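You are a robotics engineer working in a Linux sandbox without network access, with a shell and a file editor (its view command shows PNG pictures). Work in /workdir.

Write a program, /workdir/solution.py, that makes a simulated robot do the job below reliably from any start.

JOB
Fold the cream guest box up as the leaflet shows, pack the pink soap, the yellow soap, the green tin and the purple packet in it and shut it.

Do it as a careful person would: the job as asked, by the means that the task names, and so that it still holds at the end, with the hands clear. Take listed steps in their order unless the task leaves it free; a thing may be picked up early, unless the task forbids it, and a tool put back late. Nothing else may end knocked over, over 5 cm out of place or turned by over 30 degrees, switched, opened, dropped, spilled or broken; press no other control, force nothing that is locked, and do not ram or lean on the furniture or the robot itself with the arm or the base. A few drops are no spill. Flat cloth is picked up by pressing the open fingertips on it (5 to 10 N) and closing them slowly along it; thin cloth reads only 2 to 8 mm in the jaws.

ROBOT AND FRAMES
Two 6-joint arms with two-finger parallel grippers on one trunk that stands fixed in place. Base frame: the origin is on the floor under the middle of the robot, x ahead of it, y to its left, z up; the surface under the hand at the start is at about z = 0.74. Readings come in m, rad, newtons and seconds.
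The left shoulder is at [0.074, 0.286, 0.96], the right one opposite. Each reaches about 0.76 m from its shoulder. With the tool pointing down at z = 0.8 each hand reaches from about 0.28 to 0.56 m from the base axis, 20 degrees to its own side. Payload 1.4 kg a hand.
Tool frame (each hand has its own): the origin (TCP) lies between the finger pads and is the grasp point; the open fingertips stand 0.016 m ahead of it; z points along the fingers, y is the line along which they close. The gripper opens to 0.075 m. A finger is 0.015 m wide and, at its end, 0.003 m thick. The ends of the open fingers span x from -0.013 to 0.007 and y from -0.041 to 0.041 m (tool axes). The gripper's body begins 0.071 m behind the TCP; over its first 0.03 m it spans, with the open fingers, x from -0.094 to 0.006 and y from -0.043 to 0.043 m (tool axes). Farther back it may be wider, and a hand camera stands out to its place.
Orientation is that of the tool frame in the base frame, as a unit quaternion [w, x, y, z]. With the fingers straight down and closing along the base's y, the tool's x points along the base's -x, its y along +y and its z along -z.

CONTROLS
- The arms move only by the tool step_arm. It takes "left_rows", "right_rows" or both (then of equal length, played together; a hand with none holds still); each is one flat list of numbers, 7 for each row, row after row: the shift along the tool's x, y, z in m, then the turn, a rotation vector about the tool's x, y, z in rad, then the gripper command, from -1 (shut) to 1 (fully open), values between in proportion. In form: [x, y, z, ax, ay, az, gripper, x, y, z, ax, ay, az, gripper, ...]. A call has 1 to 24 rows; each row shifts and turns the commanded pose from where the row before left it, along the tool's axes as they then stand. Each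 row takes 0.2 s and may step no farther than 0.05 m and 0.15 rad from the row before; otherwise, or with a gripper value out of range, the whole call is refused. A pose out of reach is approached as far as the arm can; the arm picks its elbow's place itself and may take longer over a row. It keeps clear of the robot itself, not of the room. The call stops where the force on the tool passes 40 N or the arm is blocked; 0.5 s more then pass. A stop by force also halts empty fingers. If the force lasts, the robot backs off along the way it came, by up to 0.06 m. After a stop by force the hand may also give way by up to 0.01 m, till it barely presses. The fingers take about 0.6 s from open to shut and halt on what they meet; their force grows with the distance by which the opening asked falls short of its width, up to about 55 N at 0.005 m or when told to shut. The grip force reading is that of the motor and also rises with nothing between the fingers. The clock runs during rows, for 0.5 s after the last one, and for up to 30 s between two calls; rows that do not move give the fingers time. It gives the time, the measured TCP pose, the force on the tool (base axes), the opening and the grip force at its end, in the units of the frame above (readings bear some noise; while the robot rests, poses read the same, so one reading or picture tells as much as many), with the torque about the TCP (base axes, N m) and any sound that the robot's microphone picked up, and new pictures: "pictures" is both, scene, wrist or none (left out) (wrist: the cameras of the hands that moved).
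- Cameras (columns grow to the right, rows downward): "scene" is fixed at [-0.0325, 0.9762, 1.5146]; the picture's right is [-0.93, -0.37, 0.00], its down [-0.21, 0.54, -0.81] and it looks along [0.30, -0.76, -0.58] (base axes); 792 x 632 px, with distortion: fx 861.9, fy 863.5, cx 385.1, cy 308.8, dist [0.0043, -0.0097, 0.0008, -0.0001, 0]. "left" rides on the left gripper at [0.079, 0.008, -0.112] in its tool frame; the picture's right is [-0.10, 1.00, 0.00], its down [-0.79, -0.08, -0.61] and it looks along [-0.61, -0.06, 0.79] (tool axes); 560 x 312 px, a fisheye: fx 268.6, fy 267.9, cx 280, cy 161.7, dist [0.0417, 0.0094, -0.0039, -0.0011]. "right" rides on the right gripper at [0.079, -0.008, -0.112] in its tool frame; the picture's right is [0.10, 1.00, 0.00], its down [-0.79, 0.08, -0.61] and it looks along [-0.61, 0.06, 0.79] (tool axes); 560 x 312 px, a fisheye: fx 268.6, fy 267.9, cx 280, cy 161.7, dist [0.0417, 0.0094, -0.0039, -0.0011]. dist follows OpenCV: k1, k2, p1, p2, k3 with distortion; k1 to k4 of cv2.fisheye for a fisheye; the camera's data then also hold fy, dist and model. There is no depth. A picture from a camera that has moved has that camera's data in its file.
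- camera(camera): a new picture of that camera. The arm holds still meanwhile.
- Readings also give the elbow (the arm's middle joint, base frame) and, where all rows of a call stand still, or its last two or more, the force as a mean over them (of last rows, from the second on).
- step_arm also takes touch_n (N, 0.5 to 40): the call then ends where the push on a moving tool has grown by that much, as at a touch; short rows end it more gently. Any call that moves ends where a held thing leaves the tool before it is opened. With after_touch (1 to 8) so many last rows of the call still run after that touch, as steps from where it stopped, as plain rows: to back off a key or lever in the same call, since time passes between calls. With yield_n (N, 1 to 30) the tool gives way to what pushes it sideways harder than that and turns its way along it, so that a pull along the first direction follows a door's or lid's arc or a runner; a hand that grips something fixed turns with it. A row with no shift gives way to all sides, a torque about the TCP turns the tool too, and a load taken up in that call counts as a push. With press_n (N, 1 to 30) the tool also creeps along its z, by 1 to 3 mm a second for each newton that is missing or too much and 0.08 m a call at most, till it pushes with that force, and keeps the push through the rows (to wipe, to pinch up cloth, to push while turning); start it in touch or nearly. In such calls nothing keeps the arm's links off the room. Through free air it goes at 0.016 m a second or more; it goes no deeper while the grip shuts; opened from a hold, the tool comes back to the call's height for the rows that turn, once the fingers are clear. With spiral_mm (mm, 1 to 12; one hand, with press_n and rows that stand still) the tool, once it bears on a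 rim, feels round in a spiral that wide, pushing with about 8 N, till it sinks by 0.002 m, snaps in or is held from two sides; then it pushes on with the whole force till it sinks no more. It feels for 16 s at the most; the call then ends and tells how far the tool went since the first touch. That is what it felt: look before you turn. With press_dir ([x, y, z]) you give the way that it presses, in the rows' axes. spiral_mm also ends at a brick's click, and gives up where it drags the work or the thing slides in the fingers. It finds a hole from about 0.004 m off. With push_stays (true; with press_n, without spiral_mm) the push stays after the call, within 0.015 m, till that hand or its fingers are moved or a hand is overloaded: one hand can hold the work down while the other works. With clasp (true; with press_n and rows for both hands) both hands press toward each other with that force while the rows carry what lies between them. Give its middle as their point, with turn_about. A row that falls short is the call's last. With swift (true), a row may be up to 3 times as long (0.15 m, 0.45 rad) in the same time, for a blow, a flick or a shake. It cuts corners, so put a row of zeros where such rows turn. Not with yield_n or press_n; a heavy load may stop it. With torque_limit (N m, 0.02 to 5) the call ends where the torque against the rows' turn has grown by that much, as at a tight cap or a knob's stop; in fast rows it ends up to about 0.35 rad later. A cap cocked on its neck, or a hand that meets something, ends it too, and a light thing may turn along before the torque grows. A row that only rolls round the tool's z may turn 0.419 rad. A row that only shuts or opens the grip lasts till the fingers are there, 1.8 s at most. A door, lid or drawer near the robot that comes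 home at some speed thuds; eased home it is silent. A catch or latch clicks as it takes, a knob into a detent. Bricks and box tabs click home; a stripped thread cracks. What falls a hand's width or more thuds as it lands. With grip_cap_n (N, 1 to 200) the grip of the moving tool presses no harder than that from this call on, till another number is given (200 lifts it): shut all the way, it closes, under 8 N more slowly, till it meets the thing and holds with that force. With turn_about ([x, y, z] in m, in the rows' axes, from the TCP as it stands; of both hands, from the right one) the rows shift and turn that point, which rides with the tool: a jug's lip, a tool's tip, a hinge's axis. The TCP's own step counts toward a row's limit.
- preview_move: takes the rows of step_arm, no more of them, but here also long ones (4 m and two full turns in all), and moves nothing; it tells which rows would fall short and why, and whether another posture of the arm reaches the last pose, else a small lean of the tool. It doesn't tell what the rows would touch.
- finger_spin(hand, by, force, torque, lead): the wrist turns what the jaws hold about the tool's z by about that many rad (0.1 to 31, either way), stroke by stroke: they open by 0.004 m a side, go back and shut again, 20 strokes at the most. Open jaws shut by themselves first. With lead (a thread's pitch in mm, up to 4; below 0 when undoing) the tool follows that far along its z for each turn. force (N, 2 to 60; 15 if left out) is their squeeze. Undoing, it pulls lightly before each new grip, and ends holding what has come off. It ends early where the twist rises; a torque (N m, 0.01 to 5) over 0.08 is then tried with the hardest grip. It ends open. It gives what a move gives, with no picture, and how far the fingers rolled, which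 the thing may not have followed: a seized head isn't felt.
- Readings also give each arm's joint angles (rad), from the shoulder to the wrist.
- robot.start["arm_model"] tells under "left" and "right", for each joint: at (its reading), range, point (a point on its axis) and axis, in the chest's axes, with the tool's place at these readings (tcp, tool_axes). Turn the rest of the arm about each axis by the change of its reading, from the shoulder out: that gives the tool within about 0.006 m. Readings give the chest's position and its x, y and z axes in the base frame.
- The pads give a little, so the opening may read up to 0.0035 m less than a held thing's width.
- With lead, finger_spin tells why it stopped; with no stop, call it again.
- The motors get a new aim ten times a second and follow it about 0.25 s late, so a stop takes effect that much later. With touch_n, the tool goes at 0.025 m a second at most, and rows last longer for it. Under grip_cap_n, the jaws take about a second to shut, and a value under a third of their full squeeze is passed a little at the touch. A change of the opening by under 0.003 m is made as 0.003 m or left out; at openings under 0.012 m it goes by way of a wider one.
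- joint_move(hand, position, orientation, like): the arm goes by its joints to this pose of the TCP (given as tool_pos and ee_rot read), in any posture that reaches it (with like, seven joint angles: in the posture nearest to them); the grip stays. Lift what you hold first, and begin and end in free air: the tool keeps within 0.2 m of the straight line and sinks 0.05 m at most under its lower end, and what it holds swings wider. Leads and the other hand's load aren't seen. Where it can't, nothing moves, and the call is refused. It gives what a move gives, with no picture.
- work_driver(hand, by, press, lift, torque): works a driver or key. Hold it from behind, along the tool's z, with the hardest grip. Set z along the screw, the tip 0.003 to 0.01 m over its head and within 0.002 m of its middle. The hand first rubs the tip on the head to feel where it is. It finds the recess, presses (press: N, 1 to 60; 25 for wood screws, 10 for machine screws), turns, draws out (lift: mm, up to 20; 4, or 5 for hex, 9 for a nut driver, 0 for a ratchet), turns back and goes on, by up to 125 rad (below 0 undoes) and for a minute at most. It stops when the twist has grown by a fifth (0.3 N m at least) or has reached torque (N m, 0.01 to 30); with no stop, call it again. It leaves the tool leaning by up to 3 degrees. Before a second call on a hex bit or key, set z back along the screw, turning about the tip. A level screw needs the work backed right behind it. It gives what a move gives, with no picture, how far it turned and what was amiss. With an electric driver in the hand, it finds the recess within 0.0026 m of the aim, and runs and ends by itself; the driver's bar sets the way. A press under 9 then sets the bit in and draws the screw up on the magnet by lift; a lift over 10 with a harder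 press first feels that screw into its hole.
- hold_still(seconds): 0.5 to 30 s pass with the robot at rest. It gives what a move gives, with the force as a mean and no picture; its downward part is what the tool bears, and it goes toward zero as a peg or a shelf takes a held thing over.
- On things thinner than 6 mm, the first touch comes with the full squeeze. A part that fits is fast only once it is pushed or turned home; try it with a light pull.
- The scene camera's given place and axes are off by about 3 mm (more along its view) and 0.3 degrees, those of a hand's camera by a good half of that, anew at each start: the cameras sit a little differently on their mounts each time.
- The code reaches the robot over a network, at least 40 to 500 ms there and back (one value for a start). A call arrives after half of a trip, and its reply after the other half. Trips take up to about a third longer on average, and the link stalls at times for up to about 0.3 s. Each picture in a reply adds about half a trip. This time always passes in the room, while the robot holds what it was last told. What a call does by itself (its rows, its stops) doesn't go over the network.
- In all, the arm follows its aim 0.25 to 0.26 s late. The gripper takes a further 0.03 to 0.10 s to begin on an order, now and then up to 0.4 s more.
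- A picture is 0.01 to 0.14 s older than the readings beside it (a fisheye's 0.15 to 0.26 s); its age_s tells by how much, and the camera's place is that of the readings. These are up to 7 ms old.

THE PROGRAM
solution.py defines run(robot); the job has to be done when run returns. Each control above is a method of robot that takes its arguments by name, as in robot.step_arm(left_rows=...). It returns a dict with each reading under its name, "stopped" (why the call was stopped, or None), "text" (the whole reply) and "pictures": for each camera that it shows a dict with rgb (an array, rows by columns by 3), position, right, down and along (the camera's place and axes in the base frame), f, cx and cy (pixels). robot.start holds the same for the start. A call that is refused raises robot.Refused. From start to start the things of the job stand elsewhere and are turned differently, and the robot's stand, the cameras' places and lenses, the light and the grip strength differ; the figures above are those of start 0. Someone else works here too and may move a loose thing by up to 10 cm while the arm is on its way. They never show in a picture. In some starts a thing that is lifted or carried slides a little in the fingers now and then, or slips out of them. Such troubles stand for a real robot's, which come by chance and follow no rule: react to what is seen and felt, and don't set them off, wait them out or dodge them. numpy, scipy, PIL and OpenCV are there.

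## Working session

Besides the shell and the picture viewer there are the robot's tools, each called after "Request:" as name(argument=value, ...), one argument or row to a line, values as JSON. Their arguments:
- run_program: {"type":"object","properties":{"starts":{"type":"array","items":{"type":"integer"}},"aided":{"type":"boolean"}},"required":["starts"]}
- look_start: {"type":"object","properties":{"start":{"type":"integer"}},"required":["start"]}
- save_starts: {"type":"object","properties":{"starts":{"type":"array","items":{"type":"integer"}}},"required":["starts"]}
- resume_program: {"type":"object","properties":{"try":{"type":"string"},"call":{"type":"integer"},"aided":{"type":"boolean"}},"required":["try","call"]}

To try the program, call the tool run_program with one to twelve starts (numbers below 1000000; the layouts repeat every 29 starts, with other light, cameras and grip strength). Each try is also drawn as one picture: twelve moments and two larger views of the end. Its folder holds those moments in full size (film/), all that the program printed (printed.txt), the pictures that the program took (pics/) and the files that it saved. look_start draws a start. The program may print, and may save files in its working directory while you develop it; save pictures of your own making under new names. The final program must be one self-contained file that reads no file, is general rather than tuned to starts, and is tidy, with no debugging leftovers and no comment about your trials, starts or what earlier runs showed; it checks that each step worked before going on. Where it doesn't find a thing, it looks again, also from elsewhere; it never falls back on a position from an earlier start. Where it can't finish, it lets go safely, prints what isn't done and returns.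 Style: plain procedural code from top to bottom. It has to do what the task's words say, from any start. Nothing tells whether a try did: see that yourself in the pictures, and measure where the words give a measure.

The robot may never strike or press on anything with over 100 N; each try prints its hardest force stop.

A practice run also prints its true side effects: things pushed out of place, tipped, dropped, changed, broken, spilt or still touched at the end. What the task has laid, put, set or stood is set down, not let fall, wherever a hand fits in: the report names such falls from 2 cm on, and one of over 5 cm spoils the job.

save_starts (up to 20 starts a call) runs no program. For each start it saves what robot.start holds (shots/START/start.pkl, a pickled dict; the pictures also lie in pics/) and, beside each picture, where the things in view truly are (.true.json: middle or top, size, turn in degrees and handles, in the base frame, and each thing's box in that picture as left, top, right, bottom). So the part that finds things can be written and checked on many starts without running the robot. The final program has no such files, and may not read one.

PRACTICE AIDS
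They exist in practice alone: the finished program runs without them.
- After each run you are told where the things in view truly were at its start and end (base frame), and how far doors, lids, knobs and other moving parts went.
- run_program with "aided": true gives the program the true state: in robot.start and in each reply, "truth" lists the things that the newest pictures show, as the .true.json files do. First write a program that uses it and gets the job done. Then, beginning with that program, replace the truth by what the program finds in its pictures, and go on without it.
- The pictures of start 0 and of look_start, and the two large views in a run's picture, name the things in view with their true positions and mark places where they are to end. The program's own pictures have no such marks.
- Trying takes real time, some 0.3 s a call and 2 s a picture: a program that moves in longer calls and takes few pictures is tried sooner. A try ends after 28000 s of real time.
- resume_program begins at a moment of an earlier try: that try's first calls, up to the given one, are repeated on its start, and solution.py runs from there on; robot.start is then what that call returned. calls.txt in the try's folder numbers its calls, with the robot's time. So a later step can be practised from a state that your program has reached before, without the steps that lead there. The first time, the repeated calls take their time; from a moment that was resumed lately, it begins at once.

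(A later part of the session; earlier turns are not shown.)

View /workdir/runs/078_start191/film.png

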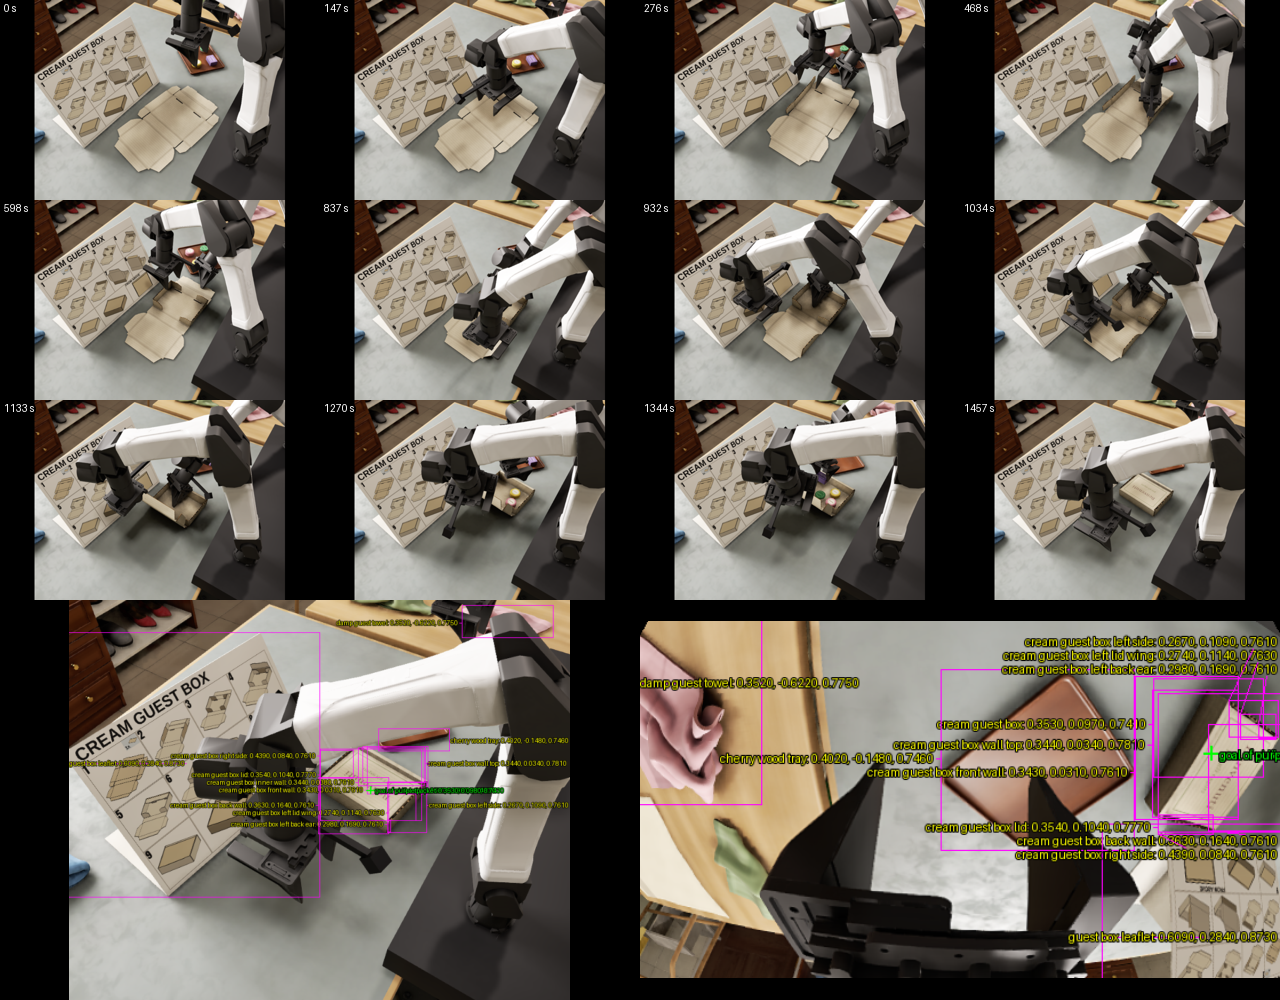

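```bash
cd /workdir && cat src/10_arms.py src/20_move.py src/30_see.py
```

```text
"""Fold the cream guest box from its flat blank, pack the four things in it and shut it.

Lengths are in mm, angles in degrees (joint angles in rad) and forces in N. Heights count from the
table top. The box frame has its origin in the middle of the box's base, with the front wall toward
-y. A fold reads 0 when flat and 90 when the box is shut.
"""
from types import SimpleNamespace

import cv2
import numpy as np
from scipy.ndimage import map_coordinates, minimum_filter1d
from scipy.spatial.transform import Rotation

HANDS = ('left', 'right')
OTHER = {'left': 'right', 'right': 'left'}
TABLE = np.array([0, 0, 740.0])

job = SimpleNamespace()                             # the robot and its latest reading
arms = {hand: SimpleNamespace() for hand in HANDS}  # each arm's model and what it was last told
box = SimpleNamespace()                             # the box's pose and folds, as last seen
room = SimpleNamespace()                            # the table's edge and what stands round the box


# ---------------------------------------------------------------------------------- rotations

def cos_sin(angle):
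    return np.array([np.cos(np.radians(angle)), np.sin(np.radians(angle))])


def rotation(vector):
    return cv2.Rodrigues(np.array(vector, float))[0]


def rotation_vector(matrix):
    return Rotation.from_matrix(matrix).as_rotvec()


def rot_x(angle):
    return rotation([np.radians(angle), 0, 0])


def rot_y(angle):
    return rotation([0, np.radians(angle), 0])


def rot_z(angle):
    return rotation([0, 0, np.radians(angle)])


def wrapped(angle):
    return (angle + 180) % 360 - 180


def unit(vectors):
    return vectors / (np.linalg.norm(vectors, axis=-1, keepdims=True) + 1e-9)


def attitude(heading, lean=0, toward=0):
    """Fingers down, their broad side toward heading; the hand leans over in the direction toward."""
    return rot_z(toward) @ rot_y(lean) @ rot_z(heading - toward) @ np.diag([-1.0, 1, -1])


# ---------------------------------------------------------------------------------- the arms

JOINTS = [0, 1, 3, 4, 5, 6]
MID_POSTURE = np.array([0, 0.5, 1.3, 1.0, 1.57, 0])
LINK_WEIGHT = 9.81 * np.array([1.47, 0.98, 0.47, 0.4, 0.7])
STIFFNESS = np.array([80, 80, 80, 10, 10, 10]) * 1e3    # of the motors, N mm / rad
FLEX = np.array([0, 0.74, 0.74, 5, 5, 0]) / 1e6         # between motor and link, rad / N mm
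PLAY = np.array([1.5, 0.6, 0.5, 0.3, 0, 0]) / 1e3       # half the backlash
LAG = np.array([2.2, 6.5, 5, 3.5, 4, 4.5]) / 1e3        # how far friction holds a motor back


def nominal_chain(start, hand):
    model = start['arm_model'][hand]
    chest = np.array(start['chest axes']).T
    origin = 1e3 * np.array(start['chest position']) - TABLE
    return dict(at=np.array(model['at'])[JOINTS],
                limits=np.array(model['range'])[JOINTS],
                points=1e3 * np.array(model['point'])[JOINTS] @ chest.T + origin,
                axes=unit(np.array(model['axis'])[JOINTS] @ chest.T),
                tcp=1e3 * chest @ model['tcp'] + origin,
                R=Rotation.from_matrix(chest @ np.array(model['tool_axes']).T).as_matrix())


def corrected_chain(chain, errors):
    """The chain with six joint offsets, a shift of its foot and a tilt of its foot."""
    tilt = rotation([errors[9], errors[10], 0])
    foot = chain['points'][0]
    return dict(chain, at=chain['at'] - errors[:6], axes=chain['axes'] @ tilt.T, R=tilt @ chain['R'],
                points=(chain['points'] - foot) @ tilt.T + foot + errors[6:9],
                tcp=tilt @ (chain['tcp'] - foot) + foot + errors[6:9])


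def forward(chain, q):
    """The tool's place and axes, and each joint's point and axis."""
    R, shift = np.eye(3), np.zeros(3)
    points, axes = np.empty((6, 3)), np.empty((6, 3))
    for i, angle in enumerate(q - chain['at']):
        points[i] = R @ chain['points'][i] + shift
        axes[i] = R @ chain['axes'][i]
        R = R @ rotation(chain['axes'][i] * angle)
        shift = points[i] - R @ chain['points'][i]
    return R @ chain['tcp'] + shift, R @ chain['R'], points, axes


def inverse(chain, p, R, q):
    """Joint angles near q for a tool pose, and their least distance from a limit (-9: out of reach)."""
    for _ in range(60):
        p_now, R_now, points, axes = forward(chain, q)
        error = np.r_[p - p_now, 200 * rotation_vector(R @ R_now.T)]
        if np.linalg.norm(error) < 0.02:
            break
        J = np.vstack([np.cross(axes, p_now - points).T, 200 * axes.T])
        step = np.linalg.solve(J.T @ J + 10 * np.eye(6), J.T @ error)
        q = q + step * min(1, 0.4 / np.abs(step).max())
        q[2] = max(q[2], -0.1)
    margin = np.min([q - chain['limits'][:, 0], chain['limits'][:, 1] - q])
    return q, margin if np.linalg.norm(error) < 1 else -9


def row_of_balls(start, end, radius, count):
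    return np.c_[np.linspace(start, end, count), np.full(count, radius)]


def arm_parts(chain, q, gap):
    """The arm as convex groups of balls (x, y, z, radius); the fingers and the palm come first."""
    p, R, points, axes = forward(chain, q)
    sections = ((14, -3, 3), (7, -9, 4), (0, -17, 5.5), (-10, -28, 7.5), (-20, -40, 11.5), (-32, -55, 17),
                (-52, -94, 23))
    hand = [np.vstack([row_of_balls([back + t / 2, side * (gap + t) / 2, z], [6 - t / 2, side * (gap + t) / 2, z],
                                    t / 2, 5) for z, back, t in sections]) for side in (-1, 1)]
    hand += [np.vstack([row_of_balls([-78, y, -80], [-10, y, -80], 19, 4) for y in (-25, 0, 25)]),
             row_of_balls([-44, 0, -165], [-44, 0, -110], 33, 3),
             row_of_balls([-10, 0, -112], [70, 0, -112], 7, 6),
             np.array([[82, 0, -116, 17]])]
    forearm = unit(points[3] - points[2])
    wrist = p + R @ [-44, 0, -165]
    outward = unit(points[4] - wrist)
    return [np.c_[part[:, :3] @ R.T + p, part[:, 3]] for part in hand] + [
        row_of_balls(points[3] + 35 * outward, wrist + 60 * outward, 36, 3),
        row_of_balls(points[2] + 58 * np.cross(forearm, axes[2]) + 15 * forearm, points[3], 36, 8),
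        row_of_balls(0.3 * points[1] + 0.7 * points[2], points[2], 45, 2)]


def shelf_clearance(balls):
    """How far the balls keep from the shelf that carries the arms."""
    beyond = np.maximum(abs(balls[:, :3] - [40, 0, 90]) - [120, 430, 30], 0)
    return (np.linalg.norm(beyond, axis=1) - balls[:, 3]).min()


# ---------------------------------------------------------------------------------- moving

FINGERTIP = np.array([2.0, 0, 16])
NO_PUSH = (0, 0, 0)
WAIT = {}


def to(p=None, R=None, gap=None, push=None):
    """A waypoint in the box frame: fingertip, attitude, opening, force to exert. What is left out stays."""
    values = dict(p=p, R=R, gap=gap, push=push)
    return {name: np.array(value, float) for name, value in values.items() if value is not None}


def take_reading(reply):
    job.reading = reply
    job.clicks += reply['text'].partition('heard:')[2].count('click')


def hold_still(seconds):
    take_reading(job.robot.hold_still(seconds=seconds))


def read_pose(hand):
    w, x, y, z = job.reading[hand + '_ee_rot']
    return 1e3 * np.array(job.reading[hand + '_tool_pos']) - TABLE, Rotation.from_quat([x, y, z, w]).as_matrix()


def read_gap(hand):
    return 1e3 * job.reading[hand + '_gripper_width']


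def link_angles(hand, p, R):
    """The angles of the links while the motors read this tool pose."""
    near = np.array(job.reading[hand + '_joint angles'])[JOINTS]
    return inverse(arms[hand].nominal, p, R, near)[0] + arms[hand].give


def sag(chain, q):
    """How far the arm's own weight turns each link beyond its motor."""
    _, R, points, axes = forward(chain, q)
    centres = np.array([(points[1] + points[2]) / 2, (points[2] + points[3]) / 2, points[3], points[4],
                        points[5] + 30 * R[:, 2]])
    lever = np.array([LINK_WEIGHT[max(j - 1, 0):] @ (centres[max(j - 1, 0):] - points[j]) for j in range(6)])
    return FLEX * (lever[:, 0] * axes[:, 1] - lever[:, 1] * axes[:, 0])


def set_up(robot):
    job.robot, job.reading, job.clicks = robot, robot.start, 0
    box.pose, box.folds = np.zeros(3), dict.fromkeys(PANELS, 0.0)
    room.scene_camera, room.things, room.far_side = {}, {}, np.full(len(CELL_Y), CELL_X[-1])
    room.shelf_margin = 22
    for hand, arm in arms.items():
        arm.nominal = arm.chain = nominal_chain(robot.start, hand)
        arm.errors, arm.give, arm.heading = np.zeros(17), np.zeros(6), np.zeros(6)
        p, R = arm.command = read_pose(hand)
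        arm.give = sag(arm.nominal, link_angles(hand, p, R))
        arm.q = link_angles(hand, p, R)
        arm.gap, arm.push, arm.finger, arm.pinning = read_gap(hand), np.zeros(3), 0, None
        arm.squeeze = arm.astray = False
        camera = camera_of(robot.start['pictures'][hand])
        arm.mount = R.T @ (camera['p'] - p), R.T @ camera['R']


def from_box(points, pose):
    return np.asarray(points) @ rot_z(pose[2]).T + [pose[0], pose[1], 0]


def into_box(points, pose):
    return (np.asarray(points) - [pose[0], pose[1], 0]) @ rot_z(pose[2])


def guided_point(hand, gap):
    """The point that waypoints lead: between the fingertips, or the tip of finger -1 or 1."""
    return FINGERTIP + [0, arms[hand].finger * gap / 2, 0]


def tip_at(hand, q, gap):
    p, R = forward(arms[hand].chain, q)[:2]
    return into_box(p + R @ guided_point(hand, gap), box.pose), rot_z(-box.pose[2]) @ R


def aimed_tip(hand):
    return tip_at(hand, arms[hand].q, arms[hand].gap)


def measured_tip(hand):
    return tip_at(hand, link_angles(hand, *read_pose(hand)), read_gap(hand))[0]


def posture(hand, p, R, gap, near, pose):
    """Joint angles and their margin for a waypoint, with the box at this pose."""
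    R = rot_z(pose[2]) @ R
    return inverse(arms[hand].chain, from_box(p, pose) - R @ guided_point(hand, gap), R, near)


def best_posture(hand, p, R, gap, pose):
    tries = [posture(hand, p, R, gap, MID_POSTURE + [0, 0, 0, 0, 0, roll], pose) for roll in (-1.2, 1.2)]
    return max(tries, key=lambda found: found[1])


def can_hold(hand, p, R, pose):
    """Whether the arm reaches a waypoint with ease, clear of its shelf and of what stands behind the box."""
    arm = arms[hand]
    q, margin = best_posture(hand, p, R, 30, pose)
    if margin < 0.1:
        return False
    as_read, truly = (np.vstack(arm_parts(chain, q, 30)[:-1]) for chain in (arm.nominal, arm.chain))
    return (shelf_clearance(as_read) > room.shelf_margin and shelf_clearance(truly) > 6
            and (truly @ [1, 0, -0.5, 1] < np.interp(truly[:, 1], CELL_Y, room.far_side)).all())


def grip_value(hand):
    return -1.0 if arms[hand].squeeze else float(np.clip(arms[hand].gap / 37.5 - 1, -1, 1))


def motor_row(hand, p, R, gap, push):
    """What to tell the motors so that the soft arm reaches a waypoint and pushes as asked."""
    arm = arms[hand]
    q, margin = posture(hand, p, R, gap, arm.q, box.pose)
    if margin < -0.2:
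        raise InterruptedError('out of reach')
    arm.heading = np.clip(arm.heading + (q - arm.q) / 0.004, -1, 1)
    arm.q, arm.gap, arm.push = q, float(gap), push
    _, _, points, axes = forward(arm.chain, q)
    torque = np.cross(axes, from_box(p, box.pose) - points) @ (rot_z(box.pose[2]) @ push)
    arm.give = sag(arm.nominal, q) - FLEX * torque - PLAY * arm.heading
    motors = q - arm.give + torque / STIFFNESS + LAG * arm.heading
    aim = forward(arm.nominal, np.clip(motors, *(arm.nominal['limits'] + [0.07, -0.07]).T))
    return aim[0], aim[1], grip_value(hand)


def rows_needed(start, end, speed, turn):
    change = (end['push'] - start['push']) @ start['R']
    angle = np.degrees(np.linalg.norm(rotation_vector(start['R'].T @ end['R'])))
    return int(np.ceil(max(1, np.linalg.norm(end['p'] - start['p']) / speed,
                           angle / turn + 0.6 * np.linalg.norm(change[:2]),
                           np.linalg.norm(change / [2.5, 2.5, 6]))))


def plan_rows(paths, speed, turn):
    now = {hand: to(*aimed_tip(hand), arms[hand].gap, arms[hand].push) for hand in paths}
    rows = {hand: [] for hand in paths}
    for k in range(max(map(len, paths.values()))):
        goal = {hand: {**now[hand], **path[min(k, len(path) - 1)]} for hand, path in paths.items()}
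        count = max(rows_needed(now[hand], goal[hand], speed, turn) for hand in paths)
        for hand in paths:
            start, end = now[hand], goal[hand]
            twist = rotation_vector(start['R'].T @ end['R'])
            for s in np.arange(1, count + 1) / count:
                p, gap, push = (start[name] * (1 - s) + end[name] * s for name in ('p', 'gap', 'push'))
                rows[hand].append(motor_row(hand, p, start['R'] @ rotation(twist * s), gap, push))
        now = goal
    return list(zip(*rows.values()))


def play_rows(hands, rows, options):
    """Send one call's worth of rows and return how many of them are done."""
    numbers = {hand + '_rows': [] for hand in hands}
    sources, done = [], 0
    while len(sources) < 24 and done < len(rows):
        steps = []
        for hand, (p, R, _) in zip(hands, rows[done]):
            p0, R0 = arms[hand].command
            steps.append(np.r_[R0.T @ (p - p0), rotation_vector(R0.T @ R)])
        excess = max(1, *[max(np.linalg.norm(s[:3]) / 49, np.linalg.norm(s[3:]) / 0.149) for s in steps])
        for hand, step, row in zip(hands, np.array(steps) / excess, rows[done]):
            p0, R0 = arms[hand].command
            arms[hand].command = p0 + R0 @ step[:3], R0 @ rotation(step[3:])
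            numbers[hand + '_rows'] += [*map(float, step[:3] / 1e3), *map(float, step[3:]), row[2]]
        sources.append(done)
        done += excess == 1
    take_reading(job.robot.step_arm(**numbers, **options))
    text = job.reading['text']
    for hand in hands:
        arms[hand].astray |= f'{hand} hand out of reach' in text
    if "would meet the robot's body" in text:
        room.shelf_margin = min(room.shelf_margin + 6, 34)
    stop = job.reading['stopped']
    if stop and 'left the tool' in text:    # as card does all the time, while it folds
        if 'stopped in row ' in text:
            done = max(1, sources[int(text.split('stopped in row ')[1].split()[0]) - 1])
        take_up_after_stop({hand: row[:2] for hand, row in zip(hands, rows[min(done, len(rows) - 1)])})
    elif stop:
        take_up_after_stop({hand: read_pose(hand) for hand in hands})
        raise InterruptedError(stop.split(';')[0])
    return done


def set_command(hand, pose):
    """Tell the robot outright which pose the motors are to aim at; tell whether it took the order."""
    x, y, z, w = Rotation.from_matrix(pose[1]).as_quat()
    try:
        take_reading(job.robot.joint_move(hand=hand, position=((pose[0] + TABLE) / 1e3).tolist(),
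                                          orientation=[w, x, y, z], like=list(job.reading[hand + '_joint angles'])))
    except job.robot.Refused:
        arms[hand].astray = True
        return False
    arms[hand].astray = bool(job.reading['stopped'])
    arms[hand].command = read_pose(hand) if arms[hand].astray else pose
    return not arms[hand].astray


def take_up_after_stop(moving):
    """A stop makes both hands slack: give the resting one its command again, and the moving ones these poses."""
    poses = {**{hand: arms[hand].command for hand in HANDS if hand not in moving}, **moving}
    for _ in range(3):
        for hand in HANDS:
            arms[hand].command = read_pose(hand)
        if all([set_command(hand, pose) for hand, pose in poses.items()]):
            return


def start_afresh(hand):
    """Plan from where the hand really is."""
    arm = arms[hand]
    arm.q, arm.gap, arm.push = link_angles(hand, *read_pose(hand)), read_gap(hand), np.zeros(3)


def move_together(paths, speed=36, turn=7.5, **options):
    """Lead hands through their waypoints, by speed and turn a row. A stop raises InterruptedError."""
    try:
        rows = plan_rows(paths, speed, turn)
        while rows:
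            rows = rows[play_rows(list(paths), rows, options):]
    except InterruptedError:
        for hand in paths:
            start_afresh(hand)
        raise


def move(hand, *path, **options):
    move_together({hand: path}, **options)


def rise(hand, height):
    x, y, z = aimed_tip(hand)[0]
    if z < height - 1:
        move(hand, to(push=NO_PUSH), to([x, y, height]))


def catch_up(hand, tolerance):
    """Friction leaves the hand short of its aim: lead it on, level, till it is there."""
    goal = aimed_tip(hand)[0]
    for _ in range(3):
        missing = (goal - measured_tip(hand)) * [1, 1, 0]
        if np.linalg.norm(missing) < tolerance:
            return
        move(hand, to(aimed_tip(hand)[0] + missing), WAIT, speed=10)


def travel(hand, p, R, gap):
    """Go straight to a waypoint in free air, rolling the wrist the way that its range allows."""
    drift = abs(link_angles(hand, *read_pose(hand)) - arms[hand].q).max()
    if (arms[hand].astray or drift > 0.025) and set_command(hand, read_pose(hand)):
        start_afresh(hand)
    start, q_start = aimed_tip(hand)[0], arms[hand].q
    q_end = best_posture(hand, p, R, gap, box.pose)[0]
    between = [to(start * (1 - s) + np.array(p) * s, tip_at(hand, q_start * (1 - s) + q_end * s, gap)[1], gap)
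               for s in (0.25, 0.5, 0.75)]
    move(hand, *between, to(p, R, gap))
    if arms[hand].astray:
        set_command(hand, arms[hand].command)


def let_go(hand):
    """Stop pushing, open a little and draw the fingers back along their length."""
    arms[hand].finger, arms[hand].squeeze = 0, False
    for _ in range(3):
        p, R = aimed_tip(hand)
        try:
            return move(hand, to(push=NO_PUSH), to(gap=min(75, read_gap(hand) + 14)), WAIT, WAIT, to(p - 50 * R[:, 2]),
                        speed=12, grip_cap_n=200)
        except InterruptedError as reason:
            print(f'the {hand} hand is caught: {reason}')


def carefully(hand, step, *details):
    """Carry out a step; if the hand is stopped on the way, take it back so that the step can be tried again."""
    try:
        step(*details)
    except InterruptedError as reason:
        print(f'{step.__name__} was stopped: {reason}')
        let_go(hand)
        return False
    return True


# ---------------------------------------------------------------------------------- pictures

DIRECTIONS = 12     # edge directions that are told apart


def camera_of(picture):
    return dict(p=1e3 * np.array(picture['position']) - TABLE,
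                R=Rotation.from_matrix(np.array([picture[k] for k in ('right', 'down', 'along')]).T).as_matrix(),
                focal=np.array([picture['f'], picture['fy']]), centre=np.array([picture['cx'], picture['cy']]),
                dist=picture['dist'], fisheye=picture['model'] == 'fisheye', rgb=picture['rgb'])


def project(view, points):
    x, y, z = np.moveaxis((points - view['p']) @ view['R'], -1, 0)
    k = view['dist']
    if view['fisheye']:
        radius = np.hypot(x, y) + 1e-9
        angle = np.minimum(np.arctan2(radius, z), 1.6)
        a2 = angle * angle
        scale = angle * (1 + a2 * (k[0] + a2 * (k[1] + a2 * (k[2] + a2 * k[3])))) / radius
        u, v = x * scale, y * scale
    else:
        x, y = np.clip([x, y] / np.maximum(z, 1), -1.5, 1.5)
        r2 = x * x + y * y
        scale = 1 + r2 * (k[0] + r2 * (k[1] + r2 * k[4]))
        u = x * scale + 2 * k[2] * x * y + k[3] * (r2 + 2 * x * x)
        v = y * scale + 2 * k[3] * x * y + k[2] * (r2 + 2 * y * y)
    return np.stack([u, v], -1) * view['focal'] + view['centre']


def turned(view, vector):
    return dict(view, R=view['R'] @ rotation(vector))


def hand_camera(hand, q, errors):
    """Where a hand's camera truly is, given the arm's errors; the last six are those of the mount."""
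    p, R = forward(corrected_chain(arms[hand].nominal, errors), q)[:2]
    offset, axes = arms[hand].mount
    return dict(p=p + R @ (offset + errors[11:14]), R=R @ axes @ rotation(errors[14:17]))


def robot_mask(view, camera):
    """True where the robot itself is in the picture."""
    parts = [np.array([[x, y, z, 6] for x in (-80, 160) for y in (y0, y0 + 43) for z in (60, 120)])
             for y0 in range(-430, 430, 43)]
    for hand, arm in arms.items():
        q = link_angles(hand, *read_pose(hand))
        own = arm_parts(arm.chain, q, read_gap(hand))
        if hand == camera:
            parts += [part * [1, 1, 1, 1.6] + [0, 0, 0, 1] for part in own[:3]]
        else:
            joints = forward(arm.chain, q)[2]
            own += [np.vstack([own[3][0], own[6], own[7][-1]]), np.vstack([own[7][0], own[8]]),
                    row_of_balls(joints[1], joints[2], 45, 4)]
            parts += [part + [0, 0, 0, 8] for part in own]
    mask = np.zeros(view['rgb'].shape[:2], np.uint8)
    around = unit(np.array(list(np.ndindex(3, 3, 3))) - 1.0)
    for part in parts:
        points = (part[:, None, :3] + part[:, None, 3:] * around).reshape(-1, 3)
        points = points[unit(points - view['p']) @ view['R'][:, 2] > 0.1]
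        if len(points):
            cv2.fillConvexPoly(mask, cv2.convexHull(project(view, points).round().astype(np.int32)), 1)
    mask[:4] = mask[-4:] = mask[:, :4] = mask[:, -4:] = 1
    return mask > 0


def edge_maps(rgb):
    """How clearly (0 to 1) a sharp edge runs through each pixel, for each direction of its normal."""
    picture = rgb.astype(np.float32)
    rows, columns = np.mgrid[-4:5, -4:5]
    maps = []
    for angle in np.arange(DIRECTIONS) * 180 / DIRECTIONS:
        c, s = cos_sin(angle)
        across, along = columns * c + rows * s, rows * c - columns * s
        kernel = across * np.exp(-across ** 2 / 1.3 - along ** 2 / 10)
        step = cv2.filter2D(picture, -1, 2 * kernel / abs(kernel).sum())
        step = np.sqrt(cv2.transform(step * step, np.full((1, 3), 1 / 3)))
        maps.append(np.maximum(step - cv2.GaussianBlur(step, (0, 0), 2.5), 0))
    maps = np.array(maps)
    strongest = maps.max(0)
    floor = 2 + 3 * np.percentile(strongest, 40)
    return maps / (cv2.GaussianBlur(cv2.dilate(strongest, np.ones((5, 5))), (0, 0), 1.5) + floor).astype(np.float32)


def take_view(camera):
    """A new picture, with the camera's true pose, the picture's edges and what the robot hides."""
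    view = camera_of(job.robot.camera(camera=camera)['pictures'][camera])
    if camera in arms:
        offset, axes = arms[camera].mount
        R = view['R'] @ axes.T
        view['q'] = link_angles(camera, view['p'] - R @ offset, R)
        view.update(hand_camera(camera, view['q'], arms[camera].errors))
    else:
        view.update(room.scene_camera)
    return dict(view, hidden=robot_mask(view, camera), edges=edge_maps(view['rgb']))


def pixel_index(view, pixels):
    height, width = view['hidden'].shape
    return (np.clip(pixels[..., 1] + 0.5, 0, height - 1).astype(int),
            np.clip(pixels[..., 0] + 0.5, 0, width - 1).astype(int))


def edge_pixels(view, points, tangents):
    """Where points on edges show, their normals, the edge map that holds them and how much they count."""
    pixels = project(view, points)
    along = project(view, points + tangents) - pixels
    length = np.hypot(along[..., 0], along[..., 1]) + 1e-9
    normals = along[..., ::-1] * [1, -1] / length[..., None]
    layer = np.round(np.arctan2(normals[..., 1], normals[..., 0]) / np.pi * DIRECTIONS).astype(int) % DIRECTIONS
    return pixels, normals, layer, np.minimum(length, 1) * ~view['hidden'][pixel_index(view, pixels)]


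def widened(view, width):
    """The view with a reward for edges up to width pixels away, and a penalty where there is none."""
    disc = cv2.getStructuringElement(cv2.MORPH_ELLIPSE, (2 * (width // 2) + 1,) * 2)
    near = np.array([cv2.GaussianBlur(cv2.dilate(e * e, disc), (0, 0), 0.5 * width) for e in view['edges']])
    clutter = cv2.blur(near.mean(0), (8 * width + 1,) * 2)
    return dict(view, reward=near - clutter - 0.08)


def edge_reward(view, points, tangents):
    pixels, _, layer, share = edge_pixels(view, points, tangents)
    return (view['reward'][(layer, *pixel_index(view, pixels))] * share).sum(-1)


def nearest_edges(view, points, tangents, reach):
    """For each point the edge found across it: its pixel, its normal and how clear it is."""
    pixels, normals, layer, share = edge_pixels(view, points, tangents)
    steps = np.arange(-reach - 1.5, reach + 1.6, 0.5)
    line = pixels[:, None] + steps[:, None] * normals[:, None]
    where = [np.broadcast_to(layer[:, None], line.shape[:2]), line[..., 1], line[..., 0]]
    profile = map_coordinates(view['edges'], where, order=1) ** 2
    peak = (profile * np.exp(-(steps / reach) ** 2) * (abs(steps) <= reach)).argmax(1)
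    weight = profile ** 2 * (abs(steps - steps[peak, None]) <= 1.5) + 1e-12
    offset = weight @ steps / weight.sum(1)
    return pixels + offset[:, None] * normals, normals, profile[np.arange(len(peak)), peak] * share


def robust_fit(misfit, weights, x, expected, spread, tolerance):
    """One linearised fit of x that plays down misfits beyond tolerance and keeps x near what is expected."""
    start = misfit(x)
    J = np.stack([(misfit(x + 1e-3 * step) - start) * 1e3 for step in np.diag(spread)], 1)
    change = np.zeros(len(x))
    for _ in range(8):
        weighted = J.T * weights / (1 + ((start + J @ change) / tolerance) ** 2)
        change = np.linalg.solve(weighted @ J + np.eye(len(x)), (expected - x) / spread - weighted @ start)
    return x + change * spread
```

```bash
cd /workdir && cat src/40_box.py src/50_cal.py
```

```text
# ---------------------------------------------------------------------------------- the blank

CARD = 2.7
HALF = CARD / 2
SIDE = {-1: 'left', 1: 'right'}


def panel_table():
    """Each panel's parent and its outline on the flat blank, which begins and ends on its hinge."""
    def both_halves(corners):
        return corners + [(-x, y) for x, y in corners[::-1]]

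    panels = {'front wall': ('base', both_halves([(88, -66.5), (88, -105.6)])),
              'wall top': ('front wall', both_halves([(84.5, -105.6), (84.5, -112.4)])),
              'inner wall': ('wall top', both_halves([(84.5, -112.4), (81, -151), (65.5, -151), (64, -154),
                                                      (32, -154), (30.5, -151)])),
              'back wall': ('base', both_halves([(88, 66.5), (88, 105.6)])),
              'lid': ('back wall', both_halves([(82.1, 105.6), (82.1, 228.7)])),
              'lid flap': ('lid', both_halves([(76.8, 228.7), (66.5, 259)]))}
    for sign, side in SIDE.items():
        for name, parent, corners in (
                ('side', 'base', [(86.5, -64.5), (126, -64.5), (126, 64.5), (86.5, 64.5)]),
                ('front ear', side + ' side', [(89.5, -63), (89.5, -115), (114, -115), (124, -96), (124, -63)]),
                ('back ear', side + ' side', [(89.5, 63), (89.5, 109), (114.5, 109), (124, 90), (124, 63)]),
                ('lid wing', 'lid', [(82.1, 111.6), (94, 116), (102, 124), (113.3, 144), (113.3, 210.5),
                                     (82.1, 222.5)])):
            panels[f'{side} {name}'] = parent, [(sign * x, y) for x, y in corners]
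    table = {}
    for name, (parent, corners) in panels.items():
        outline = np.array([(x, y, HALF) for x, y in corners])
        if np.cross(outline[-1] - outline[0], outline.mean(0) - outline[0])[2] > 0:
            outline = outline[::-1]
        axis = unit(outline[0] - outline[-1])
        table[name] = dict(parent=parent, outline=outline, axis=axis, outward=np.cross([0, 0, 1], axis))
    return table


PANELS = panel_table()
NUMBER = {name: number for number, name in enumerate(['base', *PANELS])}
BASE = np.array([(-86.5, -66.5, HALF), (86.5, -66.5, HALF), (86.5, 66.5, HALF), (-86.5, 66.5, HALF)])
OUTLINES = [BASE] + [panel['outline'] for panel in PANELS.values()]
CHART_ORIGIN = np.array([140, 170])


def chart_of_panels():
    """Which panel (-1: none) lies at each mm of the flat blank."""
    chart = np.full((440, 280), -1, np.int32)
    for number, outline in enumerate(OUTLINES):
        cv2.fillPoly(chart, [(outline[:, :2] + CHART_ORIGIN).round().astype(np.int32)], number)
    return chart


CHART = chart_of_panels()


def panel_at(points):
    x, y = np.moveaxis(np.clip(points[..., :2] + CHART_ORIGIN + 0.5, 0, [279, 439]).astype(int), -1, 0)
    return CHART[y, x]


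def edge_samples():
    """Points along all cut edges and hinges of the flat blank."""
    rows = []
    for name, panel in PANELS.items():
        outline = panel['outline']
        children = [NUMBER[child] for child in PANELS if PANELS[child]['parent'] == name]
        for i, end in enumerate(outline):
            length, tangent = np.linalg.norm(end - outline[i - 1]), unit(end - outline[i - 1])
            outward = np.cross(tangent, [0, 0, 1])
            for s in np.linspace(4, length - 4, int(length / 4 - 0.5) * (length > 9)):
                point = end - s * tangent
                neighbour = panel_at(point + 3.5 * outward)
                if neighbour not in children:
                    rows.append((point, tangent, outward, NUMBER[name], NUMBER[panel['parent']], i == 0, neighbour))
    names = 'point', 'tangent', 'outward', 'panel', 'parent', 'hinge', 'neighbour'
    return SimpleNamespace(**{name: np.array(column) for name, column in zip(names, zip(*rows))})


SAMPLES = edge_samples()
RIM = SAMPLES.neighbour < 0


def panel_frames(pose, folds):
    """The rotation and shift that take each panel from the flat blank to its place on the table."""
    turns, shifts = [rot_z(pose[2])], [np.array([pose[0], pose[1], 0])]
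    for name, panel in PANELS.items():
        parent, pivot = NUMBER[panel['parent']], panel['outline'][0]
        turns.append(turns[parent] @ rotation(panel['axis'] * np.radians(folds[name])))
        shifts.append(shifts[parent] + (turns[parent] - turns[-1]) @ pivot)
    return np.array(turns), np.array(shifts)


def box_edges(view, pose, folds):
    """Points on the lines that the box shows from a camera, their tangents, and which of them face it.

    A cut edge shows the line of its nearer face and, where the cut is in sight, that of the farther
    one as well. A hinge shows as a line where it forms the outline.
    """
    turns, shifts = panel_frames(pose, folds)
    own = turns[SAMPLES.panel]
    points, tangents, outward = (np.einsum('nij,nj->ni', own, v)
                                 for v in (SAMPLES.point, SAMPLES.tangent, SAMPLES.outward))
    points += shifts[SAMPLES.panel]
    sight = unit(view['p'] - points)
    nearer = own[:, :, 2] * np.sign((own[:, :, 2] * sight).sum(1, keepdims=True))
    sideways = unit(np.cross(tangents, sight))
    sideways *= np.sign((sideways * outward).sum(1, keepdims=True))
    in_outline = (np.einsum('nij,nj->ni', turns[SAMPLES.parent], SAMPLES.outward) * sideways).sum(1) < 0
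    in_slit = ~RIM & ((turns[SAMPLES.neighbour][:, :, 2] * own[:, :, 2]).sum(1) > 0.997)
    first = points + HALF * np.where(SAMPLES.hinge[:, None], sideways, nearer)
    facing = np.r_[np.where(SAMPLES.hinge, in_outline, ~in_slit),
                   ~SAMPLES.hinge & ~in_slit & ((outward * sight).sum(1) > 0.1)]
    return np.vstack([first, points - HALF * nearer]), np.vstack([tangents, tangents]), facing


def behind_card(view, pose, folds, points, wanted):
    """Which of the points of box_edges other wanted panels hide."""
    turns, shifts = panel_frames(pose, folds)
    local = (points - shifts[:, None]) @ turns
    sight = unit(view['p'] - points) @ turns
    distance = (HALF - local[..., 2]) / (sight[..., 2] + 1e-9)
    numbers = np.arange(len(turns))[:, None]
    hit = (panel_at(local + distance[..., None] * sight) == numbers) & (distance > 0)
    return (hit & (numbers != np.tile(SAMPLES.panel, 2)))[wanted].any(0)


def hangs_on(name, others):
    return name in others or name in PANELS and hangs_on(PANELS[name]['parent'], others)


def edges_in_sight(view, pose, folds, without=()):
    points, tangents, facing = box_edges(view, pose, folds)
    wanted = np.array([not hangs_on(name, without) for name in NUMBER])
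    hidden = behind_card(view, pose, folds, points, wanted)
    chosen = np.flatnonzero(wanted[np.tile(SAMPLES.panel, 2)] & facing & ~hidden)
    return points[chosen], tangents[chosen], chosen


# ---------------------------------------------------------------------------------- seeing the box

def search_pose(views, pose, folds, without, reach, step, yaw_reach):
    """The pose on a grid round pose at which the box's edges meet those of the pictures best."""
    views = [widened(view, max(2, round(step * (1.5 if view['fisheye'] else 1)))) for view in views]
    offsets = np.arange(-reach, reach + 0.1, step)
    shifts = np.array([(x, y, 0) for x in offsets for y in offsets])
    stride = 2 + step // 3
    best, best_reward = pose, -np.inf
    for yaw in np.arange(-yaw_reach, yaw_reach + 0.1, step / 2):
        reward = -(np.linalg.norm(shifts, axis=1) / reach + abs(yaw) / yaw_reach)
        for view in views:
            points, tangents, _ = edges_in_sight(view, pose + [0, 0, yaw], folds, without)
            reward += stride * edge_reward(view, points[::stride] + shifts[:, None], tangents[::stride])
        if reward.max() > best_reward:
            best, best_reward = pose + shifts[reward.argmax()] + [0, 0, yaw], reward.max()
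    return best


def aligned(view, pose, folds, without):
    """The view shifted by a few pixels, so that it agrees with the leading camera about the box."""
    pixels, _, layer, share = edge_pixels(view, *edges_in_sight(view, pose, folds, without)[:2])
    shifts = np.array(list(np.ndindex(17, 17))) - 8
    reward = view['reward'][(layer, *pixel_index(view, pixels + shifts[:, None]))] @ share
    return dict(view, centre=view['centre'] + shifts[np.argmax(reward - 0.5 * np.linalg.norm(shifts, axis=1))])


def any_fold(name, low, high):
    """The states to choose from for one fold."""
    return [{name: float(angle)} for angle in range(low, high + 1, 2)]


def search_states(views, pose, folds, states, without):
    """The state that explains most edges which no other panel explains, and its lead over all unlike it."""
    moving = np.array([hangs_on(name, states[0]) for name in NUMBER])[np.tile(SAMPLES.panel, 2)]
    rewards = np.zeros(len(states))
    for view in views:
        points, tangents, _ = edges_in_sight(view, pose, folds, [*without, *states[0]])
        strokes = project(view, points[:, None] + tangents[:, None] * [[-2], [2]]).round().astype(np.int32)
        taken = cv2.polylines(np.zeros(view['hidden'].shape, np.uint8), list(strokes), False, 1, 5) > 0
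        for number, state in enumerate(states):
            points, tangents, chosen = edges_in_sight(view, pose, {**folds, **state}, without)
            pixels, _, layer, share = edge_pixels(view, points, tangents)
            index = pixel_index(view, pixels)
            reward = view['reward'][(layer, *index)]
            rewards[number] += np.where(moving[chosen] & taken[index], np.minimum(reward, 0), reward) @ share
    angles = np.cumsum([list(state.values()) for state in states], 1)
    unlike = abs(angles - angles[rewards.argmax()]).max(1) > 14
    return states[rewards.argmax()], rewards.max() - rewards[unlike].max(initial=-np.inf)


def refine_box(views, pose, folds, spreads, reaches, without=()):
    """Fit the pose and the folds named in spreads; also tell how many edge points are in sight and found."""
    def unpack(x):
        slips = x[3 + len(spreads):].reshape(-1, 2)
        return (x[:3], {**folds, **dict(zip(spreads, x[3:]))},
                [dict(view, centre=view['centre'] + slip) for view, slip in zip(views, slips)])

    def misfit(x):
        x_pose, x_folds, x_views = unpack(x)
        return np.concatenate([((project(view, box_edges(view, x_pose, x_folds)[0][chosen]) - pixels) * normals).sum(1)
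                               for view, (chosen, pixels, normals) in zip(x_views, matches)])

    x = expected = np.r_[pose, [folds[name] for name in spreads], np.zeros(2 * len(views))]
    spread = np.r_[10, 10, 5, list(spreads.values()), 0.15, 0.15, np.ones(2 * len(views) - 2)]
    for reach in reaches:
        now_pose, now_folds, now_views = unpack(x)
        matches, clear, share = [], [], []
        for view in now_views:
            points, tangents, chosen = edges_in_sight(view, now_pose, now_folds, without)
            pixels, normals, clearness = nearest_edges(view, points, tangents, reach)
            matches.append((chosen, pixels, normals))
            clear = np.r_[clear, clearness]
            share = np.r_[share, edge_pixels(view, points, tangents)[3]]
        x = robust_fit(misfit, 2 * clear, x, expected, spread, 0.4 * reach)
    found = share @ ((abs(misfit(x)) < 1.3) & (clear > 0.12 * share))
    return (*unpack(x)[:2], share.sum(), found)


def fit_box(views, choices, reach, step, yaw_reach, as_expected=False):
    """Find the box near where it was; choices holds a list of states for each part that may have moved."""
    folds, lead = dict(box.folds), np.inf
    loose = waiting = [name for states in choices for name in states[0]]
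    unsure = [] if as_expected else loose
    pose = search_pose(views, box.pose, folds, unsure, reach, step, yaw_reach)
    if step > 3:
        pose = search_pose(views, pose, folds, unsure, 12, 2, 5)
    pose = refine_box(views, pose, folds, {}, (4, 2.5), unsure)[0]
    views = [widened(views[0], 2)] + [aligned(widened(view, 2), pose, folds, unsure) for view in views[1:]]
    for states in choices:
        waiting = waiting[len(states[0]):]
        state, margin = search_states(views, pose, folds, states, waiting)
        folds, lead = {**folds, **state}, min(lead, margin)
    spreads = {name: 6 if name in loose else 2 for name in PANELS if name in loose or folds[name] != 0}
    pose, fitted, in_sight, found = refine_box(views, pose, folds, spreads, (3, 2, 2))
    folds.update({name: fitted[name] for name in loose})
    return SimpleNamespace(pose=pose, folds=folds, found=found, share=found / (in_sight + 1), lead=lead)


def lid_total():
    return box.folds['back wall'] + box.folds['lid']


def look(hand, *choices, earlier=()):
    """Update the box's pose and folds from all cameras, led by that of this hand; in doubt look from higher up."""
    earlier = list(earlier)
    for height, heading in ((150, -25), (200, 20), (None, None)):
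        views = [take_view(camera) for camera in (hand, 'scene', OTHER[hand])] + earlier
        fit = fit_box(views, choices, 24, 3, 12, as_expected=lid_total() > 140)     # the lid then hides the rest
        if fit.share < 0.55:
            fit = max(fit, fit_box(views, choices, 160, 8, 90), key=lambda fit: fit.found)
        if fit.found > 60 and fit.share > 0.45 and (fit.lead > 2.5 or not height):
            box.pose, box.folds = fit.pose, fit.folds
            return
        if height:
            earlier.append(views[0])
            height = max(height, aimed_tip(hand)[0][2])
            rise(hand, height)
            y = box.pose[1] + (60 if hand == 'left' else -170)
            travel_over(hand, (min(box.pose[0] - 20, 380), y, height), attitude(heading, 12, 180))
    raise RuntimeError('the box cannot be made out')


def go_to_viewpoint(hand, p, R):
    arms[hand].finger = 0
    rise(hand, min(p[2], 75))
    travel(hand, p, R, 75)


def look_from(hand, p, R, *choices):
    go_to_viewpoint(hand, p, R)
    look(hand, *choices)


# ---------------------------------------------------------------------------------- calibration

MIDDLE = np.array([0, 52.0, 0])     # of the flat blank
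ASIDE = {'left': (290, 430, 180), 'right': (300, -260, 180)}
# Heading, lean, direction of the lean and distance from the blank.
CALIBRATION_POSES = {
    'left': [(0, 0, 0, 150), (-90, 20, 180, 120), (0, 30, 90, 110), (90, 20, 0, 120), (105, 0, 0, 80),
             (80, 25, 180, 90), (45, 25, -90, 100), (-45, 0, 0, 70), (-90, 25, 0, 90), (-110, 10, 90, 130)],
    'right': [(0, 25, -100, 140), (-30, 40, -110, 110), (80, 30, -90, 130), (130, 25, -130, 110), (150, 30, -100, 100),
              (90, 45, -120, 90), (60, 10, -120, 100), (15, 45, -85, 80), (0, 20, 180, 90), (-45, 25, -140, 120)]}


def travel_over(hand, p, R, gap=75):
    """Travel to a waypoint that is given in the robot's frame."""
    arms[hand].finger = 0
    rise(hand, min(p[2], 75))
    travel(hand, into_box(p, box.pose), rot_z(-box.pose[2]) @ R, gap)


def step_aside(hand):
    travel_over(hand, ASIDE[hand], attitude(0))


def match_blank(view):
    """Pair points on the flat blank's rim with pixels, though the camera's pose is some degrees off."""
    points, tangents, _ = edges_in_sight(view, box.pose, box.folds)
    wide = widened(view, 5)
    shifts = np.array([(u, v) for u in range(-48, 49, 3) for v in range(-48, 49, 3)])
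    best, best_reward = view, -np.inf
    for roll in np.radians(np.arange(-8, 9, 2)):
        pixels, _, layer, _ = edge_pixels(turned(view, [0, 0, roll]), points[::2], tangents[::2])
        index = pixel_index(view, pixels + shifts[:, None])
        reward = (wide['reward'][(layer, *index)] * ~view['hidden'][index]).sum(1)
        if reward.max() > best_reward:
            u, v = shifts[reward.argmax()] / view['focal']
            best, best_reward = turned(turned(view, [0, 0, roll]), [v, -u, 0]), reward.max()

    def moved(x):
        return dict(turned(best, x[3:]), p=best['p'] + x[:3])

    def misfit(x):
        return ((project(moved(x), points) - pixels) * normals).sum(1)

    x = np.zeros(6)
    for reach in (10, 8, 6, 4, 3, 2.5, 2, 2):
        pixels, normals, clear = nearest_edges(moved(x), points, tangents, reach)
        x = robust_fit(misfit, clear, x, np.zeros(6), np.array([15, 15, 15, 0.1, 0.1, 0.1]), 0.3 * reach)
    good = (abs(misfit(x)) < 1.3) & (clear > 0.1)
    if good.sum() < max(60, 0.55 * (edge_pixels(moved(x), points, tangents)[3] > 0).sum()):
        return None
    camera = {key: value for key, value in moved(x).items() if key not in ('rgb', 'edges', 'hidden')}
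    return dict(camera, points=points[good], pixels=pixels[good], normals=normals[good], clear=clear[good])


def fit_arm(hand, sightings):
    """Find the arm's errors from its sightings of the blank, and use them from now on."""
    def misfit(errors):
        return np.concatenate([((project({**s, **hand_camera(hand, s['q'], errors)}, s['points']) - s['pixels'])
                                * s['normals']).sum(1) for s in sightings])

    arm = arms[hand]
    spread = np.array([0.02, 0.015, 0.015, 0.06, 0.05, 0.05, 15, 15, 5, 0.02, 0.02] + [1.5] * 3 + [0.003] * 3)
    weights = 0.1 * np.concatenate([s['clear'] for s in sightings])
    for tolerance in (50, 3, 1):
        arm.errors = robust_fit(misfit, weights, arm.errors, np.zeros(17), spread, tolerance)
    arm.chain = corrected_chain(arm.nominal, arm.errors)
    return np.median(abs(misfit(arm.errors)))


def find_blank():
    """Search the whole table for the flat blank, with the scene camera or else with the left hand's."""
    for camera, hand_y in (('scene', None), ('scene', 430), ('left', 180), ('left', 60), ('left', 320)):
        if hand_y:
            step_aside('right')
            travel_over('left', (340, hand_y, 240), attitude(0, 12, 180))
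        view = take_view(camera)
        box.pose = np.array([450.0, 140, 0])
        box.pose = fit_box([view], (), 220, 10, 180).pose
        if match_blank(view):
            return
    raise RuntimeError('the flat box was not found')


def calibrate(count):
    """Show the blank to each hand from count poses, and so learn where the hands and cameras truly are."""
    for _ in range(3):
        x, y, _ = from_box(MIDDLE, box.pose)
        good = True
        for hand, spot in (('right', (min(x, 430), min(y - 100, 110), 0)), ('left', (min(x, 440), y, 0))):
            step_aside(OTHER[hand])
            sightings, misfit = [], np.inf
            for heading, lean, toward, distance in CALIBRATION_POSES[hand][:count]:
                R = attitude(heading, lean, toward)
                p = spot - distance * R[:, 2]
                if can_hold(hand, p, R, np.zeros(3)):
                    travel_over(hand, p, R)
                    sighting = match_blank(take_view(hand))
                    if sighting:
                        sightings.append(sighting)
                        misfit = fit_arm(hand, sightings)
            good = good and len(sightings) >= count / 2 and misfit < 1.5
        before = box.pose
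        if good:
            look('left')
        if good and np.linalg.norm(box.pose - before) < 3:
            sighting = match_blank(take_view('scene'))
            if sighting:
                room.scene_camera = dict(p=sighting['p'], R=sighting['R'])
            return
        for hand in HANDS:
            arms[hand].errors, arms[hand].chain = np.zeros(17), arms[hand].nominal
        find_blank()
    raise RuntimeError('the hands could not be calibrated on the flat box')
```

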